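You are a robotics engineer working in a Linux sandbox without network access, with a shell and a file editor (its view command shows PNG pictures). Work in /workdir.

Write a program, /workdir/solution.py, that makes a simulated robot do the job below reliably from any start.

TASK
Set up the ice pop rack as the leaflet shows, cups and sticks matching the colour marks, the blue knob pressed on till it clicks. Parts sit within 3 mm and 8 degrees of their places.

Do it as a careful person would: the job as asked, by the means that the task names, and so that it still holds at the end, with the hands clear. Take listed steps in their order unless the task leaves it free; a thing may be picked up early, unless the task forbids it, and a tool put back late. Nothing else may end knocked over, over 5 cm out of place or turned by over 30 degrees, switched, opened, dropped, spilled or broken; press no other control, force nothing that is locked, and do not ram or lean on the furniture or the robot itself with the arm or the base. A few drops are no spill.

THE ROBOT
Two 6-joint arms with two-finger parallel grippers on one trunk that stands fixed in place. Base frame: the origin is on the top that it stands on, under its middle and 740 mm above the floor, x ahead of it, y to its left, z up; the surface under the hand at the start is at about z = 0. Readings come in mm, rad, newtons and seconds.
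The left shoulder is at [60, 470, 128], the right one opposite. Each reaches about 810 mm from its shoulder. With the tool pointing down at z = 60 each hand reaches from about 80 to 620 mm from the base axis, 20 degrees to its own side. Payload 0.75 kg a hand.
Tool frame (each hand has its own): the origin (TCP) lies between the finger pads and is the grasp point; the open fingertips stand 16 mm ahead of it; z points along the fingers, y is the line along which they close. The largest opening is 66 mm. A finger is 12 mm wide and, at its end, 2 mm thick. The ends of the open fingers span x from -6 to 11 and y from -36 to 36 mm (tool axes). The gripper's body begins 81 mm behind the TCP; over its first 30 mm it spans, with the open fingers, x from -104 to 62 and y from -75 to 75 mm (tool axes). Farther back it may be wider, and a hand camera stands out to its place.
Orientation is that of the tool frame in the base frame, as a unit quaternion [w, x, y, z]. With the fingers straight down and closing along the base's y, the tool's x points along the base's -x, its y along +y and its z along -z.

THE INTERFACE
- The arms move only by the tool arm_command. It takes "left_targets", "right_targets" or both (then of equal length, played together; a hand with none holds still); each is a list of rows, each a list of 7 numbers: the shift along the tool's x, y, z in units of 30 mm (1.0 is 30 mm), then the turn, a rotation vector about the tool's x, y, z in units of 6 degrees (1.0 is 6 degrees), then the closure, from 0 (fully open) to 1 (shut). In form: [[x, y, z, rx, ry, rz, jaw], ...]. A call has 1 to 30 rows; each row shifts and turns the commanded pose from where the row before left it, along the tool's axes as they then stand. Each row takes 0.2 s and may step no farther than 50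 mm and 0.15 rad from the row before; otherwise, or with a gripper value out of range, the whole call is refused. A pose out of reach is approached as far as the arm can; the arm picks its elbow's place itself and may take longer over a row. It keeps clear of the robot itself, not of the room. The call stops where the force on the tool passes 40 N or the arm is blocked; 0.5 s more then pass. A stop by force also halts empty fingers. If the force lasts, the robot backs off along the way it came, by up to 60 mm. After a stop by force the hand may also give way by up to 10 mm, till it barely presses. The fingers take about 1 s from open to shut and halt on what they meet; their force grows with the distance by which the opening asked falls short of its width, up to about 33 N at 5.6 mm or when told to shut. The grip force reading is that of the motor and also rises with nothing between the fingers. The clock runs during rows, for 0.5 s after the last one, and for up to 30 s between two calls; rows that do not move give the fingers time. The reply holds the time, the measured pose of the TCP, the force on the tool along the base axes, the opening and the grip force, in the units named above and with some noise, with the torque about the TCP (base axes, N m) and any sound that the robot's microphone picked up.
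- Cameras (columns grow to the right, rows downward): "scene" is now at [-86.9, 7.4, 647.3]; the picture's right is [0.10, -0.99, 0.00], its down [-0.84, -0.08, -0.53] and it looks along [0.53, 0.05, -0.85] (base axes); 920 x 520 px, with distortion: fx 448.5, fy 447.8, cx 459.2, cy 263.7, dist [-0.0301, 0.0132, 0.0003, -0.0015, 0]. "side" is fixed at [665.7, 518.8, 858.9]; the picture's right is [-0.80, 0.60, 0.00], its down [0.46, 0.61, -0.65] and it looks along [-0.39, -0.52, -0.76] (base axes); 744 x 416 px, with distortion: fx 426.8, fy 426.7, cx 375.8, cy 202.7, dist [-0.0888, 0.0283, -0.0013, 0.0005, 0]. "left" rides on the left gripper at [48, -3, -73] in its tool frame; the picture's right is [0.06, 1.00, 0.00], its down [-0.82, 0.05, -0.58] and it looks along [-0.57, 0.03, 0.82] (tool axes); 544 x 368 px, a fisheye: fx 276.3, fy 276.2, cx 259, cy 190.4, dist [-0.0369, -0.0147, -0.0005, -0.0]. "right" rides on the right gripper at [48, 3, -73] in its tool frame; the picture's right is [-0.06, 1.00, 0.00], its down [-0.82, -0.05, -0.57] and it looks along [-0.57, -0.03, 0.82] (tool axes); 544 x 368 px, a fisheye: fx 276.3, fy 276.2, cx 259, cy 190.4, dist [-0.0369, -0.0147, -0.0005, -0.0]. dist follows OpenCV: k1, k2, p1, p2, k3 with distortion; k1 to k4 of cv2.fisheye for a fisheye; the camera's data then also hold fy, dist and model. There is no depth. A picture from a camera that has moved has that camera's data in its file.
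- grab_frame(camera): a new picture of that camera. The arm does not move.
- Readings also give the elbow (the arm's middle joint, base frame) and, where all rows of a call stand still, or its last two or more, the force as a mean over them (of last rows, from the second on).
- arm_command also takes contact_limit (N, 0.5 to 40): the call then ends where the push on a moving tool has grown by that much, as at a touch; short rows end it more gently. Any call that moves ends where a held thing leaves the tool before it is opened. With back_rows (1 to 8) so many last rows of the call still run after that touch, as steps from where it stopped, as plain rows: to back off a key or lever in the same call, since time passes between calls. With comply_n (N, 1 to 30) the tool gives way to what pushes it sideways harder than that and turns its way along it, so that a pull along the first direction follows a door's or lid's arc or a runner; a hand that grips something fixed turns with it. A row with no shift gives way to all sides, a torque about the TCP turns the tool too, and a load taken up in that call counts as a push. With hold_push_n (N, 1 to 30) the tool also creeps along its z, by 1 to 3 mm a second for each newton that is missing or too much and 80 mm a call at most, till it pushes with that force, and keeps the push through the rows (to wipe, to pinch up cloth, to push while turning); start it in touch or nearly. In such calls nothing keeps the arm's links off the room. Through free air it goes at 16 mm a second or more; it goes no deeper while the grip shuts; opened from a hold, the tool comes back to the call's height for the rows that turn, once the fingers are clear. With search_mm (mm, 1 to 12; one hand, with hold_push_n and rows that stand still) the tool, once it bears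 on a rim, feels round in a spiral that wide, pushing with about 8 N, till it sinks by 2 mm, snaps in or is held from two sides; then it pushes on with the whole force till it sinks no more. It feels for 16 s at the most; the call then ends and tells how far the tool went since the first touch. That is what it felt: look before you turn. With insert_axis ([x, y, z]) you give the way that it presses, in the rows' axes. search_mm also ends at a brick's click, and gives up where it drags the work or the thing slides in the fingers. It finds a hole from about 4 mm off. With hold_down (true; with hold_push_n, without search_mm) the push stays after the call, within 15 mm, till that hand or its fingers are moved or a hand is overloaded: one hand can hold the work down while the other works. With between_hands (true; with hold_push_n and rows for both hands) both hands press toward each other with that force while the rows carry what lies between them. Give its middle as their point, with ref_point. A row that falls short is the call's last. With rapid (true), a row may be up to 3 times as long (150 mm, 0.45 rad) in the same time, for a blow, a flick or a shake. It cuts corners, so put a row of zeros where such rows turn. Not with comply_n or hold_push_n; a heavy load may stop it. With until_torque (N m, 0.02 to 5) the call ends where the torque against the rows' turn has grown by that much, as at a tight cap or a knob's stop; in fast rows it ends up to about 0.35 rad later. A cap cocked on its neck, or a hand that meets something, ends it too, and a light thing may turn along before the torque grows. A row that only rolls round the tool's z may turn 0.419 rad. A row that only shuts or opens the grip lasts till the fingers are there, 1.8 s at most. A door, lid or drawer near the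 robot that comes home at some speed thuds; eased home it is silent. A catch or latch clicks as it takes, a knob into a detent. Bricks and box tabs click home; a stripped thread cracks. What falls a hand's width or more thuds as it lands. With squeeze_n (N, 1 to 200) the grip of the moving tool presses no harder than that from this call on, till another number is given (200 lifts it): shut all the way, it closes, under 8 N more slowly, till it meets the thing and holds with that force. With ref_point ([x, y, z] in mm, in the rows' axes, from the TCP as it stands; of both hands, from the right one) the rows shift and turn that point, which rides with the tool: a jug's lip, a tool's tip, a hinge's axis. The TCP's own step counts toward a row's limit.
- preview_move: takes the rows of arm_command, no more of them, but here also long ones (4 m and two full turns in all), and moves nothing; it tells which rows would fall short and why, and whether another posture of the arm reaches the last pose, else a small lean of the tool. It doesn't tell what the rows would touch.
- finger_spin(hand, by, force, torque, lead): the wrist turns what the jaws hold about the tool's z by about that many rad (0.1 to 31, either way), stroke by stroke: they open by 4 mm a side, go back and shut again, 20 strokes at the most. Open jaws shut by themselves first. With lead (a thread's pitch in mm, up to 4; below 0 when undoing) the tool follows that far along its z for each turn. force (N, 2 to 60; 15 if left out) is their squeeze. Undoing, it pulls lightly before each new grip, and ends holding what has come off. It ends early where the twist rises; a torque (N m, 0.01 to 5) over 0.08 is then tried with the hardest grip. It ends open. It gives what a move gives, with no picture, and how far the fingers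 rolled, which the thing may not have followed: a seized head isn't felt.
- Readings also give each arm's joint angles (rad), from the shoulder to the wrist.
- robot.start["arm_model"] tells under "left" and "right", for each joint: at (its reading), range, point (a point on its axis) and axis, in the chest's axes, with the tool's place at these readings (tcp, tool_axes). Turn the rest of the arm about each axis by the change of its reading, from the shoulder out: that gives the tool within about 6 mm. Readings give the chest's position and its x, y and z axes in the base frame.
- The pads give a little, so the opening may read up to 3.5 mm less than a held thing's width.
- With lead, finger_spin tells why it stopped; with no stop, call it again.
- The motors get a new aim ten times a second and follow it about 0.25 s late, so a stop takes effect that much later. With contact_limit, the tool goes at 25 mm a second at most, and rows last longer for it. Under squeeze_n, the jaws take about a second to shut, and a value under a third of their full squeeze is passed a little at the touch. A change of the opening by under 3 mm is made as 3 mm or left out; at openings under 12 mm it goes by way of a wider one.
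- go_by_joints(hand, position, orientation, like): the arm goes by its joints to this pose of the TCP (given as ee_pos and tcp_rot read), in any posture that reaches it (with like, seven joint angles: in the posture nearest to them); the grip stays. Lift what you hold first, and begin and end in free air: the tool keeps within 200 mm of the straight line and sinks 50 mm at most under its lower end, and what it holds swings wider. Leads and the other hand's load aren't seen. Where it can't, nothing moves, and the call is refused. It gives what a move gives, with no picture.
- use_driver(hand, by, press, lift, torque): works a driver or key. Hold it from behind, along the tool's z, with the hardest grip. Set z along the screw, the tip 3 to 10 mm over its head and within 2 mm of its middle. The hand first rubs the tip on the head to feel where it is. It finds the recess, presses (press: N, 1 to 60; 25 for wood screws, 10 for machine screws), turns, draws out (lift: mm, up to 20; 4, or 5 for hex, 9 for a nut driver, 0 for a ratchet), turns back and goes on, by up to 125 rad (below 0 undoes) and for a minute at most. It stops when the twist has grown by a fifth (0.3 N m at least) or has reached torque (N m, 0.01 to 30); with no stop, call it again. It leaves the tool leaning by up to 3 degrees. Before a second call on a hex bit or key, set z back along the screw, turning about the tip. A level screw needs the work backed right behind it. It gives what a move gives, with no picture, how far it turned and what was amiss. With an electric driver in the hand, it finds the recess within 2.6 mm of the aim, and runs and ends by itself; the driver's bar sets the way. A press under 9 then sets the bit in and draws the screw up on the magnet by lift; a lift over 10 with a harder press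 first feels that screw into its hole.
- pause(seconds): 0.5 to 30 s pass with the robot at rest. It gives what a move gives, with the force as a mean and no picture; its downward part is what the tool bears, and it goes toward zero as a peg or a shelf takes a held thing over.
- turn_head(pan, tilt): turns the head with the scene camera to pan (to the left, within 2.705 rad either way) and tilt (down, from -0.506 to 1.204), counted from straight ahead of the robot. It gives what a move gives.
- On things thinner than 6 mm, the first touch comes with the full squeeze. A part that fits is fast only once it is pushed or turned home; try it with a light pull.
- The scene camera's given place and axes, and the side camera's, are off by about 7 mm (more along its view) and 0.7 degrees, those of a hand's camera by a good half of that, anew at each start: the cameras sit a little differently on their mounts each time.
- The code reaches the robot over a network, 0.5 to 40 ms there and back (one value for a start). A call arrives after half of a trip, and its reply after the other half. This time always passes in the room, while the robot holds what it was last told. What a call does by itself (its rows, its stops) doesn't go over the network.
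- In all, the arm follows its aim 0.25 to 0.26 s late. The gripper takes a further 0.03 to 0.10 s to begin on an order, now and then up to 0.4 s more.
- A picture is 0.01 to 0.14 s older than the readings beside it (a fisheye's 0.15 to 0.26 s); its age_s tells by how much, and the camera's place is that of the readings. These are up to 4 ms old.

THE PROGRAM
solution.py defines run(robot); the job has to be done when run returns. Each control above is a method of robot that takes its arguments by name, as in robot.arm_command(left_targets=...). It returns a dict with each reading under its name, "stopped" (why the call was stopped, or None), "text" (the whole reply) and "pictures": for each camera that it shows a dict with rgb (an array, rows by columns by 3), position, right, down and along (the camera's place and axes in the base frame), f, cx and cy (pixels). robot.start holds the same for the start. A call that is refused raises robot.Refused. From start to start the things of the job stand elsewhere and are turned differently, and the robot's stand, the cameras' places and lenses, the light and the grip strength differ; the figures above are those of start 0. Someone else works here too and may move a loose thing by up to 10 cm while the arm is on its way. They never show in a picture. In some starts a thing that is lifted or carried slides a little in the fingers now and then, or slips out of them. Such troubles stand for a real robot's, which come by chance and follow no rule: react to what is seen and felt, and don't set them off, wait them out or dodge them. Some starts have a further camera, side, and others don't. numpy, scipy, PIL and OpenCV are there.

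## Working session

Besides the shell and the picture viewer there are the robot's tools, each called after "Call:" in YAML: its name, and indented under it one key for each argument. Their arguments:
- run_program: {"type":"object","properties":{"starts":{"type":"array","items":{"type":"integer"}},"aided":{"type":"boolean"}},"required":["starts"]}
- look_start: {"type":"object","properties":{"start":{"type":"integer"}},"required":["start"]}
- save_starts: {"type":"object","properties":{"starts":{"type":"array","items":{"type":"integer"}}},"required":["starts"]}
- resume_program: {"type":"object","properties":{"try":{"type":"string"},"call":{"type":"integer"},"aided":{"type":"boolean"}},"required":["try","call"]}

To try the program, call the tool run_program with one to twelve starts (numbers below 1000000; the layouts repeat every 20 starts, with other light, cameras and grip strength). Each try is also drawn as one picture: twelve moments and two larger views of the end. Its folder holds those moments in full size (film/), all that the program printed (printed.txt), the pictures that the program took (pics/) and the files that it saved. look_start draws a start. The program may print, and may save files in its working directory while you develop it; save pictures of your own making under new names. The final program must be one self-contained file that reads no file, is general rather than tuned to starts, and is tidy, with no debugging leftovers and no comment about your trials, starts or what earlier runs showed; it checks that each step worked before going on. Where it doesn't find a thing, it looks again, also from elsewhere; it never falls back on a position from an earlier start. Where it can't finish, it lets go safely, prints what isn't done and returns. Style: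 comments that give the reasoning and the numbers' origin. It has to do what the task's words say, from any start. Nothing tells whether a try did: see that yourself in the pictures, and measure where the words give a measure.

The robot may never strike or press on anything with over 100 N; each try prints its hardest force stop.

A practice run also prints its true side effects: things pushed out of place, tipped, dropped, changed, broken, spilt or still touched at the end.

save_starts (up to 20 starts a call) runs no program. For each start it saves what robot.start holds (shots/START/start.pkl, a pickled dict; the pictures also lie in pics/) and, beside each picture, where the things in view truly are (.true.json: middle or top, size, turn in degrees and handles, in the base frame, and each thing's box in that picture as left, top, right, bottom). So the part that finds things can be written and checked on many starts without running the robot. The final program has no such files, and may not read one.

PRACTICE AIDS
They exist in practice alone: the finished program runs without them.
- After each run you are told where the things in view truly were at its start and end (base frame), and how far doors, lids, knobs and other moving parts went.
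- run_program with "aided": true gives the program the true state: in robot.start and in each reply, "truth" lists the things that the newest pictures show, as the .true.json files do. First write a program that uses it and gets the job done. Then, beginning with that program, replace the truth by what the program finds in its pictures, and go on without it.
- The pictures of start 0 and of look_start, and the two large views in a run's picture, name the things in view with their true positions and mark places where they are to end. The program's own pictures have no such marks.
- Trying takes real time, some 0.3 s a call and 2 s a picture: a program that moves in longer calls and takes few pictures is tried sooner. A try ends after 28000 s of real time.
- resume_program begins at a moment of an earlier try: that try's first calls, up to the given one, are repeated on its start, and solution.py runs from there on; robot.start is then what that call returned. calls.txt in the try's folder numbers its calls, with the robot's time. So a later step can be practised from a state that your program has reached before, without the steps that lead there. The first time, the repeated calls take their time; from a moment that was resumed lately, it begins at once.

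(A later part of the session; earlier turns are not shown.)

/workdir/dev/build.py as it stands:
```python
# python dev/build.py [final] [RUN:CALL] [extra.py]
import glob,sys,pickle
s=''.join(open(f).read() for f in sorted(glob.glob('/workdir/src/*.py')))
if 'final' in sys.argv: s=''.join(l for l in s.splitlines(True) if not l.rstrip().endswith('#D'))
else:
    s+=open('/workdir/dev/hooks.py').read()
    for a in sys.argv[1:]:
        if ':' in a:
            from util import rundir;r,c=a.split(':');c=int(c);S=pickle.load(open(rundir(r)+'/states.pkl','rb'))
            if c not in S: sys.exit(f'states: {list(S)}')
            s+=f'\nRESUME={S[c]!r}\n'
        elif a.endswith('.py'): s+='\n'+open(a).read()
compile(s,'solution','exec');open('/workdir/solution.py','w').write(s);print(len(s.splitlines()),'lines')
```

```bash
cd /workdir; cat src/40_fit.py src/50_world.py | grep -v '#D$'
```

```text
# ---------------------------------------------------------------- fitting shapes to pictures

# A shape as a picture should show it: `seen` and the poses in `covers` are in the camera's frame.
Sight = collections.namedtuple("Sight", "view shape seen covers colour")


def sight(view, shape, T, covers=(), colour=None, camera=None):
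    """A sight from poses in the base frame. The covers stay put in the picture if another camera pose is tried."""
    back = inv(view.T)
    return Sight(view, shape, (back if camera is None else inv(camera)) @ T, [(s, back @ C) for s, C in covers], colour)


class Edges:
    """The edge points of a shape that a picture should show, and the picture's edges within `reach` pixels of each."""

    def __init__(self, sight, reach):
        view, shape, seen, covers, colour = sight
        index, outline = shape.edges_seen_from(inv(seen)[:3, 3])
        there = apply(seen, shape.points[index])
        keep = view.shows(view.lens(there), 4) & (there[:, 2] > 5)
        for other, T in covers:
            if keep.any():
                keep[keep] = ~other.hides(inv(T)[:3, 3], apply(inv(T), there[keep]))
        index, outline, there = index[keep], outline[keep], there[keep]
        self.view, self.points = view, shape.points[index]
        self.start = view.lens(there)
        run = view.lens(there + shape.steps[index] @ seen[:3, :3].T) - self.start
        outward = view.lens(there + 0.1 * shape.outward[index] @ seen[:3, :3].T) - self.start
        along = unit(run)
        self.normal = along[:, ::-1] * [1, -1]
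        self.normal *= np.where((self.normal * outward).sum(1) < 0, -1, 1)[:, None]
        # An edge's error is alike over a dozen pixels, so that many make one measurement.
        self.worth = np.minimum(norm(run, axis=1) / 12, 1)
        steps = np.arange(-reach - 2, reach + 2.1, 0.5)
        self.peak = self.offset = np.zeros((0, len(steps) - 8))
        if not len(index):
            return
        lines = self.start[:, None] + steps[:, None] * self.normal[:, None]
        profile = sum(sample(view.tone, lines + s * along[:, None]) for s in (-1.5, 0, 1.5)) / 3
        strength = norm(profile[:, 4:-2] - profile[:, 2:-4], axis=2)
        before, here, after = strength[:, :-2], strength[:, 1:-1], strength[:, 2:]
        is_peak = (here >= before) & (here > after) & view.shows(lines[:, 4:-4])
        self.offset = steps[4:-4] + is_peak * 0.25 * (after - before) / np.maximum(2 * here - before - after, 1e-6)
        # Grain and texture give slopes of 1 to 4 grey levels a pixel, the more the brighter it is.
        faint = 2.5 + 0.025 * norm(profile[:, 4:-4], axis=2)
        self.peak = is_peak * here ** 2 / (here ** 2 + faint ** 2)
        if shape is GUIDE_HOLES:
            # Far holes are two pixels wide. That it gets darker into a hole keeps its two rims apart.
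            self.peak *= (profile[:, 5:-3] - profile[:, 3:-5]).sum(2) < 0
        elif colour:
            # An outline lies where the colour ends. Colours wash out at grazing angles, so the rest counts a little.
            share = sample(view.paint(colour), lines)
            inside, outside = share[:, :-8], share[:, 8:]
            agrees = np.where(outline[:, None], inside * (1 - 0.6 * outside), np.maximum(inside, outside))
            self.peak *= 0.25 + 0.75 * agrees

    def moved(self, seen):
        return ((self.view.lens(apply(seen, self.points)) - self.start) * self.normal).sum(1)

    def choose(self, seen, spread):
        """For each point the likeliest picture edge, and how well it agrees (0 to 1)."""
        miss = self.offset - self.moved(seen)[:, None]
        belief = self.peak * np.exp(-0.5 * (miss / spread) ** 2)
        best = np.arange(len(miss)), belief.argmax(1)
        return self.offset[best], belief[best]

    def share(self, seen):
        return self.choose(seen, 1.0)[1] @ self.worth / (self.worth.sum() + 0.5)


Fit = collections.namedtuple("Fit", "x spread shares")


def fit(sights, spread, reaches=(8, 3), start=None):
    """Adjust numbers x till the edges of sights(x) lie on the pictures' edges. x is held to zero with the
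    covariance or standard deviations `spread`. Gives x, its covariance and each sight's share of found edges."""
    spread = np.array(spread, float)
    prior = np.linalg.inv(spread) if spread.ndim == 2 else np.diag(spread ** -2.0)
    x = np.zeros(len(prior)) if start is None else np.array(start, float)
    for reach in reaches:
        sets = [Edges(s, reach) for s in sights(x)]

        def moved(x):
            return np.concatenate([e.moved(s.seen) for e, s in zip(sets, sights(x))])

        J = np.column_stack([moved(x + d) / 1e-4 for d in 1e-4 * np.eye(len(x))])
        worth = np.concatenate([e.worth for e in sets]) / 0.5 ** 2   # an edge is good to half a pixel
        for blur in np.geomspace(reach / 2, max(reach / 6, 0.8), 5):
            goal, belief = (np.concatenate(c) for c in zip(*[e.choose(s.seen, blur) for e, s in zip(sets, sights(x))]))
            weighted = J.T * worth * belief
            information = weighted @ J + prior
            x += np.linalg.solve(information, weighted @ (goal - moved(x)) - prior @ x)
    return Fit(x, np.linalg.inv(information), [e.share(s.seen) for e, s in zip(sets, sights(x))])


def search_and_fit(sights, spread, draws=2500, tries=4):
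    """Like fit, for a start that may be far off: draw x by chance, and fit the draws that meet most edges."""
    spread = np.array(spread, float)
    rng = np.random.default_rng(0)
    xs = rng.multivariate_normal(np.zeros(len(spread)), spread if spread.ndim == 2 else np.diag(spread ** 2), draws)
    xs *= rng.uniform(0.3, 1.3, (draws, 1))
    score, zero = np.zeros(draws), np.zeros(len(spread))
    nearby = [sights(d) for d in 1e-4 * np.eye(len(spread))]
    for k, s in enumerate(sights(zero)):
        e = Edges(s, 1)
        some = rng.permutation(len(e.points))[:150]
        if len(some):
            there = apply(s.seen, e.points[some])
            J = np.array([apply(other[k].seen, e.points[some]) - there for other in nearby]) / 1e-4
            pixels = s.view.lens(there + np.tensordot(xs, J, 1))
            soft = cv2.GaussianBlur(s.view.tone, (0, 0), 1.5)
            slope = norm(sample(soft, pixels + e.normal[some]) - sample(soft, pixels - e.normal[some]), axis=2)
            met = slope / (slope + 8)
            if s.colour:
                met *= 0.3 + sample(s.view.paint(s.colour), pixels - 3 * e.normal[some])
            score += met @ e.worth[some] * len(e.points) / len(some)
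    starts = [zero, *xs[np.argsort(-score)[:tries]]]
    return max((fit(sights, spread, (10, 5, 3), x) for x in starts), key=lambda f: sum(f.shares))


def varied(T, d, about):
    """T shifted by d[:3] and turned by d[3:] round its own point `about`, both in the axes that T is given in."""
    centre = apply(T, about)
    return pose(centre) @ nudge(d) @ pose(-centre) @ T


# How a shape meets a colour. In pixels: `whole` is its area, `shown` the part that is not hidden, and `gain` the
# colour that it takes in less what it lacks or leaves just outside. `quality` (up to 1) leaves out the blurred border.
Match = collections.namedtuple("Match", "whole shown gain quality")


class Patch:
    """A square of a picture on a grid of up to 81 x 81 rays: where a colour shows, and how far off the known
    things are. Pixels that are not `free` belong to another thing of that colour and tell nothing."""

    def __init__(self, view, colour, free, centre, half, covers):
        self.view, self.eye = view, view.T[:3, 3]
        self.step = max(1.0, half / 40)
        self.size = 2 * int(half / self.step) + 1
        self.corner = centre - self.step * (self.size // 2)
        pixels = self.corner + self.step * np.stack(np.meshgrid(*2 * [np.arange(self.size)]), -1)
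        self.counts = view.shows(pixels) & (sample(free.astype(np.float32), pixels) > 0.5)
        self.paint = sample(view.paint(colour), pixels) * self.counts
        self.rays = view.rays(pixels)
        self.depth = np.full((self.size, self.size), np.inf)
        for shape, T in covers:
            self.depth = np.minimum(self.depth, self.depths(shape, T))

    def depths(self, shape, T):
        to_middle = apply(T, shape.middle) - self.eye
        near = norm(np.cross(self.rays, to_middle), axis=1) < shape.radius
        depths = np.full(len(self.rays), np.inf)
        if near.any():
            depths[near] = shape.ray_entry(apply(inv(T), self.eye), self.rays[near] @ T[:3, :3]).min(1)
        return depths.reshape(self.size, self.size)

    def match(self, shape, T):
        depths = self.depths(shape, T)
        shown = (depths < self.depth + 2) & self.counts
        whole = np.isfinite(depths)
        gain = (2 * self.paint[shown] - 1).sum() - self.paint[grown(shown, 2) & ~whole].sum()
        core = shown & ~grown(~whole | (depths > self.depth + 2), 1)
        rim = grown(shown, 3) & ~grown(whole, 1) & self.counts
        quality = self.paint[core].sum() / (core.sum() + 1) - self.paint[rim].sum() / (rim.sum() + 1)
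        return Match(*self.step ** 2 * np.array([whole.sum(), shown.sum(), gain]), quality)

    def slide(self, shape, T, reach):
        """Shift the shape on its level, by up to `reach` pixels, to where its outline takes in most colour.
        Gives the gain in pixels and the pose."""
        middle = apply(T, shape.middle)
        corners = ((self.view.pixels(apply(T, shape.corners)) - self.corner) / self.step * 4).astype(np.int32)
        outline = np.zeros((self.size, self.size), np.float32)
        for piece in np.split(corners, np.cumsum([len(p) for p in shape.pieces[:-1]])):
            cv2.fillConvexPoly(outline, cv2.convexHull(piece), 1, shift=2)
        value = self.paint - (1 - self.paint) * self.counts * (self.depth > norm(middle - self.eye))
        n = max(1, int(reach / self.step))
        gain = cv2.matchTemplate(np.pad(value.astype(np.float32), n), outline, cv2.TM_CCORR)
        by = np.array(cv2.minMaxLoc(gain)[3]) - n
        there = self.view.on_level(self.view.pixels(middle) + by * self.step, middle[2])[0]
        return gain.max() * self.step ** 2, shifted(T, there - middle)


# ---------------------------------------------------------------- what stands where

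class Unfinished(Exception):
    """The job cannot be carried on."""


class Thing:
    def __init__(self, kind, colour, T=None):
        self.kind, self.colour = kind, colour
        self.T = T            # None while it is not known, or in a hand
        self.held = False
        self.home = None      # its seat, once it has been seen to sit there

    def __str__(self):
        return f"the {self.colour} {self.kind.name}" if self.colour in POP_COLOURS else f"the {self.kind.name}"

    @property
    def middle(self):
        return apply(self.T, self.kind.hull.middle)

    @property
    def body(self):
        return self.kind.hull, self.T


# A guess is `likely` if it is a socket's pose, or one in which the thing was last seen.
Guess = collections.namedtuple("Guess", "kind T rarity likely")


def is_near(view, kind, T, pixel):
    return norm(view.pixels(T[:3, 3]) - pixel) < (kind.hull.radius + 12) * view.scale(T[:3, 3])


class World:
    def __init__(self):
        self.rack, self.leaflet = Thing(RACK, "pale"), Thing(LEAFLET, "pale")
        self.guide, self.battens, self.knob = Thing(GUIDE, "pale"), Thing(BATTENS, "wood"), Thing(KNOB, "blue")
        self.rests = [Thing(kind, "wood") for kind in 2 * (CUP_REST, STICK_REST)]
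        self.pops = [Thing(kind, colour) for kind in (CUP, STICK) for colour in 2 * POP_COLOURS]
        self.loose = self.rests + [self.guide] + self.pops + [self.knob]
        self.marks = []       # the colour of the mark at each of SLOTS
        self.setbacks = []    # poses of the tool at which the present step has failed
        self.table = None     # the table's edges, as rows of outward normal and offset

    def known(self, but=()):
        return [t for t in [self.rack, self.leaflet, self.battens] + self.loose if t.T is not None and t not in but]

    def bodies(self, but=()):
        return [t.body for t in self.known(but)]

    def inside_table(self, points):
        """How far within the table's edges points lie."""
        return -(np.asarray(points)[..., :2] @ self.table[:, :2].T + self.table[:, 2]).max(-1)

    def is_indoors(self, tool):
        """Whether a hand is well over the table from fingertips to wrist; walls stand at two of its edges."""
        return (self.inside_table(apply(tool, [(0, 0, -80), (0, 0, -HAND)])) > (110, 45)).all()

    def bad_luck(self, tool):
        """A cost that makes the next try come from another side, where glare or a bad angle spoilt the last."""
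        gaps = [gap(tool, T) for T in self.setbacks]
        count = sum(np.exp(-(far / 40) ** 2 - (turn / (20 * DEG)) ** 2) for far, turn in gaps)
        return 1.25 * count * (count + 1)

    def sockets(self, kind, but=()):
        """The holders and poses in which a part of this kind could be standing, and none is known to."""
        found = [(holder, holder.T @ pose((0, y, z))) for holder in self.known(but) if tilt(holder.T) < 10 * DEG
                 for part, y, z in SOCKETS.get(holder.kind, ()) if part is kind]
        return [(holder, T) for holder, T in found
                if not any(t.kind is kind and norm(t.T[:3, 3] - T[:3, 3]) < 15 for t in self.known(but))]

    def settled(self, thing):
        """Where a thing has to be, given what bears it. A picture may put it some mm into that, which is more
        than the fingers have to spare."""
        for _, T in self.sockets(thing.kind, [thing]):
            if norm(T[:3, 3] - thing.T[:3, 3]) < 12 and tilt(thing.T) < 7 * DEG:
                return thing.kind.nearest(T, thing.T)
        bodies = [(thing.kind.hull, shifted(thing.T, lift * UP)) for lift in range(9)]
        bodies = [body for body in bodies if lowest([body]) > -0.5] or bodies[-1:]
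        return next((body for body in bodies if clearance([body], self.bodies([thing]), 0) > -0.5), bodies[0])[1]

    # ---- the fixed things, from a picture of the whole table

    def find_table(self, view):
        mask = cv2.morphologyEx(view.table.astype(np.uint8), cv2.MORPH_OPEN, np.ones((9, 9), np.uint8))
        _, labels, stats, _ = cv2.connectedComponentsWithStats(mask)
        v, u = np.nonzero((labels > 0) & (stats[labels, 4] > 1500) & (np.indices(mask.shape) % 4 == 0).all(0))
        self.table = ConvexHull(view.on_level(np.c_[u, v], 0)[:, :2]).equations

    def find_rack(self, view):
        """Look for a row of six colour marks, two of each colour, with grey between and around them."""
        pop = cv2.GaussianBlur(sum(view.paint(c) for c in POP_COLOURS), (0, 0), 1.5)
        marks = np.array([(-34.7, y, -7) for y in SLOTS])
        around = np.array([(-34.7, 0, -7), (-34.7, 135, -7), (-34.7, -135, -7), *(marks + (0, 0, -22))])
        places = np.array(list(itertools.product(range(120, 620, 5), range(-380, 380, 5), [DECK]))).reshape(100, -1, 3)
        tries = []
        for yaw in np.arange(-40, 41, 2.5) * DEG:
            on, off = ([sample(pop, view.pixels(places + p)) for p in ps @ rot_z(yaw).T] for ps in (marks, around))
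            score = np.sum(on, 0) - np.sum(off, 0)
            tries.append((score.max(), pose(places.reshape(-1, 3)[score.argmax()], rot_z(yaw))))
        for _, T in sorted(tries, key=lambda t: -t[0])[:5]:
            found = fit(lambda d: [sight(view, RACK.shape, varied(T, d, (0, 0, 0)), view.covers)],
                        [10, 10, 8, 0.012, 0.012, 0.04], (6, 4, 3))
            T = varied(T, found.x, (0, 0, 0))
            shares = np.array([sample(view.paint(c), view.pixels(apply(T, marks))[None])[0] for c in POP_COLOURS])
            colours = [POP_COLOURS[i] for i in shares.argmax(0)]
            if found.shares[0] > 0.5 and shares.max(0).min() > 0.3 and sorted(colours) == sorted(2 * POP_COLOURS):
                self.marks = colours
                self.rack.T = pose(view.on_level(view.pixels(T[:3, 3]), DECK)[0], rot_z(heading(T[:, 0])))
                return True
        return False

    def find_leaflet(self, view):
        """The leaflet is the big pale board behind the rack."""
        hidden = grown(view.silhouette(view.covers + [self.rack.body]), 2)
        pale = cv2.GaussianBlur(view.paint("pale"), (0, 0), 2)
        value = np.pad(((2 * pale - 1) * ~hidden).astype(np.float32)[1:-1, 1:-1], 1)
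        face = np.array([(148 * h, y, 257 * h) for h in np.linspace(0.03, 0.97, 9) for y in np.linspace(-200, 200, 13)])
        places = np.array(list(itertools.product(range(60, 460, 10), range(-300, 300, 10), [-DECK])))
        places = apply(self.rack.T, places)[:, None]
        tries = []
        for yaw in np.arange(-30, 31, 5) * DEG:
            score = sample(value, view.pixels(places + face @ rot_z(yaw).T)).sum(1)
            tries.append((score.max(), pose(places[score.argmax(), 0], rot_z(yaw))))
        fits = [(fit(lambda d: [sight(view, LEAFLET.shape, varied(T, d, (0, 0, 0)), view.covers, "pale")],
                     [20, 20, 2, 0.005, 0.01, 0.1], (16, 8, 4)), T) for _, T in sorted(tries, key=lambda t: -t[0])[:3]]
        found, T = max(fits, key=lambda f: f[0].shares[0])
        if found.shares[0] > 0.35:
            self.leaflet.T = varied(T, found.x, (0, 0, 0))
        return self.leaflet.T is not None

    # ---- the loose things, from any picture

    def free_pixels(self, view, colour, but=()):
        """Where a colour would be news: over the table, off the robot, and off the known things that have it.
        The floor's tiles are red too."""
        alike = [t.body for t in self.known(but) if t.colour == colour and t.kind is not BATTENS]
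        alike += [(MARK.hull, self.rack.T @ pose((0, y, 0))) for y, c in zip(SLOTS, self.marks) if c == colour]
        taken = view.silhouette(alike)
        if self.guide.home and colour in POP_COLOURS:
            # The guide hides the cups and marks under it, and a stick may stand in front of them.
            hiding = ~grown(view.silhouette([self.guide.body]) == 0, 3)
            taken[hiding] = view.silhouette([b for b in alike if b[1][2, 3] > self.guide.T[2, 3]])[hiding]
        over_table = cv2.resize((self.inside_table(view.ground) > 25).astype(np.uint8), (view.width, view.height))
        return (over_table > 0) & ~(grown(taken, 2) | view.robot)

    def covers(self, view, but=()):
        return view.covers + [(t.kind.shape if t.kind is GUIDE else t.kind.hull, t.T) for t in self.known(but)]

    def refine(self, view, kind, T, colour, but=(), loosely=False):
        """Fit a guessed pose to the edges. Unless `loosely`, the thing is held to that level and tilt."""
        if tilt(T) < 7 * DEG and not loosely:
            T = pose(T[:3, 3], rot_z(heading(T[:, 0])))
        middle, eye = apply(T, kind.hull.middle), view.T[:3, 3]
        sightline = unit(middle - eye)
        covers = [(s, C) for s, C in self.covers(view, but)
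                  if norm(np.cross(apply(C, s.middle) - eye, sightline)) < s.radius + kind.hull.radius + 10]
        # From as far as the head a thing's height can't be told from its distance.
        spread = [8, 8, 10, 0.25, 0.25, 0.25] if loosely else [8, 8, 2.5 if view.fisheye else 0.1, 0.01, 0.01, 0.2]
        reach = int(np.clip(6 * view.scale(middle), 4, 12))

        def sights(d):
            return [sight(view, kind.shape, varied(T, d, kind.hull.middle), covers, colour)]

        found = fit(sights, spread, (reach, (reach + 3) // 2, 3))
        if view.fisheye and leans(T) and found.shares[0] < 0.7:
            # How far a part leans is no more than a guess, till it is seen from close by.
            found = max(found, search_and_fit(sights, [5, 5, 3, 0.12, 0.12, 0.12], 3000), key=lambda f: f.shares[0])
        return varied(T, found.x, kind.hull.middle), found.shares[0]

    def guesses(self, view, kind, pixel):
        """The ways in which a thing of this kind could be standing or lying so as to show at that pixel."""
        for holder, seat in self.sockets(kind):
            # From the head, a rest's place is too unsure to tell a jammed stick from one that stands in it.
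            jams = JAMMED if kind is STICK and (view.fisheye or holder.home) else []
            for T, rarity in [(seat, 0)] + [(seat @ jam, 3) for jam in jams]:
                if is_near(view, kind, T, pixel):
                    yield Guess(kind, T, rarity, True)
        tops = [t for t in self.known() if tilt(t.T) < 10 * DEG and t.kind is not LEAFLET and len(kind.lies) > 1]
        grounds = [(0.0, None)] + [(t.T[2, 3], t) for t in tops] + [(14.0, None)] * (kind is GUIDE)
        for (R, rarity), (level, ground) in itertools.product(kind.lies, grounds):
            height = apply(kind.resting(R, (0, 0), level), kind.hull.middle)[2]
            point = view.on_level(pixel, height)[0]
            xy, ahead = point[:2], (point - view.T[:3, 3]) @ view.rays(pixel)[0]
            if ground and (np.abs(apply(inv(ground.T), point)[:2]) > ground.kind.hull.half[:2] + 10).any():
                continue
            if ahead > 70 and self.inside_table(xy) > 0:
                span = 2 * np.pi / kind.spins if abs(R[2, 2]) > 0.999 else 2 * np.pi
                for yaw in np.arange(0, span - 0.01, (7.5 if kind.hull.radius > 100 else 15) * DEG if span > 1 else 1):
                    yield Guess(kind, kind.resting(rot_z(yaw) @ R, xy, level), rarity + bool(ground), False)

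    def explain(self, view, colour, kinds, free, pixel, hints):
        """The kind and pose that best explain the colour round a pixel, or None."""
        guesses = [g for kind in kinds for g in self.guesses(view, kind, pixel)]
        guesses += [g for g in hints if g.kind in kinds and is_near(view, g.kind, g.T, pixel)]
        if not guesses:
            return None
        radius = max(g.kind.hull.radius * view.scale(g.T[:3, 3]) for g in guesses[::7])
        patch = Patch(view, colour, free, pixel, 1.5 * radius + 4, self.covers(view))
        slid = []
        for g in guesses:
            gain, T = patch.slide(g.kind.hull, g.T, 8 * view.scale(g.T[:3, 3]) if g.likely else 0.7 * radius)
            slid.append((gain, g._replace(T=T)))
        shortlist, taken = [], collections.Counter()
        for _, g in sorted(slid, key=lambda s: -s[0]):
            group = g.kind, g.likely, round(g.T[2, 3]), round(g.T[2, 2], 2)
            taken[group] += 1
            if taken[group] <= 3 and (g.likely or clearance([(g.kind.hull, g.T)], self.bodies(), 0) > -9):
                shortlist.append(g)

        def best(some, count):
            return sorted(some, key=lambda g: -patch.match(g.kind.hull, g.T).gain * (1 - 0.04 * g.rarity))[:count]

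        # Sliding misleads where most of a part is sunk in a holder, so the likely guesses get a try as they are.
        results = []
        for g in best(shortlist, 5) + best([g for g in guesses if g.likely], 2):
            T, share = self.refine(view, g.kind, g.T, colour, loosely=view.fisheye and g.rarity > 1 or leans(g.T))
            results.append((patch.match(g.kind.hull, T), share, g._replace(T=T)))
        most = max((m.shown * m.quality for m, _, _ in results), default=0) + 1
        results = [(m.gain / most + 0.7 * share - 0.04 * g.rarity, g) for m, share, g in results
                   if m.quality > min(0.6, 1.2 - share) and m.shown > np.clip(0.2 * m.whole, 25, 5000) and share > 0.25]
        return max(results, key=lambda r: r[0])[1] if results else None

    def search(self, view, colour, reach, hints):
        """Look for the missing things of one colour, no farther than `reach` from the camera."""
        tried = np.zeros((view.height, view.width), bool)
        for _ in range(16):
            missing = [t for t in self.loose if t.colour == colour and t.T is None and not t.held]
            if not missing:
                return
            free = self.free_pixels(view, colour)
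            news = ((view.paint(colour) > 0.5) & free & ~tried).astype(np.uint8)
            count, labels, stats, centres = cv2.connectedComponentsWithStats(cv2.erode(news, np.ones((2, 2), np.uint8)))
            spots = [i for i in range(1, count) if stats[i, 4] > 15 and self.may_hold_a_thing(view, centres[i], reach)]
            if not spots:
                return
            spot = max(spots, key=lambda i: stats[i, 4])
            found = self.explain(view, colour, {t.kind: t for t in missing}, free, centres[spot], hints)
            if found:
                next(t for t in missing if t.kind is found.kind).T = found.T
            else:
                tried |= grown(labels == spot, 2)

    def may_hold_a_thing(self, view, pixel, reach):
        """Whether a ray gets down to the parts' height over the table within reach, and before the leaflet."""
        eye, back = view.T[:3, 3], inv(self.leaflet.T)
        points = eye + np.arange(40, min(reach, 1500), 20)[:, None] * view.rays(pixel)
        points = points[(points[:, 2] > 0) & (points[:, 2] < 110) & (self.inside_table(points) > 0)]
        return len(points) > 0 and not LEAFLET.hull.hides(apply(back, eye), apply(back, points)).all()

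    def recheck(self, view, thing):
        """Follow a known thing by up to a centimetre; forget it where the picture shows that it is gone."""
        hull, scale, pixel = thing.kind.hull, view.scale(thing.middle), view.pixels(thing.middle)
        if not view.shows(pixel) or apply(inv(view.T), thing.middle)[2] < 20:
            return
        patch = Patch(view, thing.colour, self.free_pixels(view, thing.colour, [thing]), pixel,
                      (hull.radius + 14) * scale + 4, self.covers(view, [thing]))
        before = patch.match(hull, thing.T)
        if before.shown < max(25, 0.3 * before.whole):
            return
        if thing.home:
            if before.quality < 0.55:
                thing.T = thing.home = None
            return
        loosely = view.fisheye and 0.4 < thing.T[2, 2] < 0.995
        T, share = max((self.refine(view, thing.kind, T, thing.colour, [thing], loosely)
                        for T in (thing.T, patch.slide(hull, thing.T, 10 * scale)[1])), key=lambda f: f[1])
        # Edges that fit well make up for a colour that shade or glare has spoilt.
        after, least = patch.match(hull, T), np.clip(1 - share, 0.4, 0.55)
        if max(before.quality, after.quality) < least:
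            thing.T = None
        elif after.quality > max(before.quality - 0.05, least) and (loosely or abs(T[2, 3] - thing.T[2, 3]) < 10):
            thing.T = T

    def update(self, view, reach=np.inf, hints=()):
        """Bring the loose things within `reach` of the camera up to date. Whether parts are still in their seats
        is left to the head: from close by, a few mm of the arm's own error would look like a part out of place."""
        for colour in ("wood", "pale") + POP_COLOURS + ("blue",):
            before = {t: t.T for t in self.loose if t.colour == colour and t.T is not None}
            for thing in before:
                exempt = thing.home and (view.fisheye or thing is self.guide)
                if norm(thing.middle - view.T[:3, 3]) < reach and not exempt:
                    self.recheck(view, thing)
            self.search(view, colour, reach, hints)
            # Glare can blind a hand's camera to a thing, which is then in the way all the same.
            for thing, T in before.items():
                if view.fisheye and thing.T is None:
                    thing.T = T
        guide = self.guide.T
        if guide is not None and abs(guide[2, 3] - 22) < 6 and tilt(guide) < 5 * DEG:
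            self.battens.T = pose((*guide[:2, 3], 14), rot_z(heading(guide[:, 0])))

    def seek(self, view, thing):
        """Find a thing afresh from close by. Someone may have moved it, and from afar it may have been mistaken."""
        hint = Guess(thing.kind, thing.T, 0 if tilt(thing.T) < 7 * DEG else 1.5, True)
        thing.T = None
        self.update(view, 260, [hint])
```

```bash
cd /workdir; python dev/build.py final; cp solution.py dev/final_a.py; md5sum solution.py
```

```text
2149 lines
0c8e89bcc9f9ee196e60b7a5eca85f6d  solution.py
```

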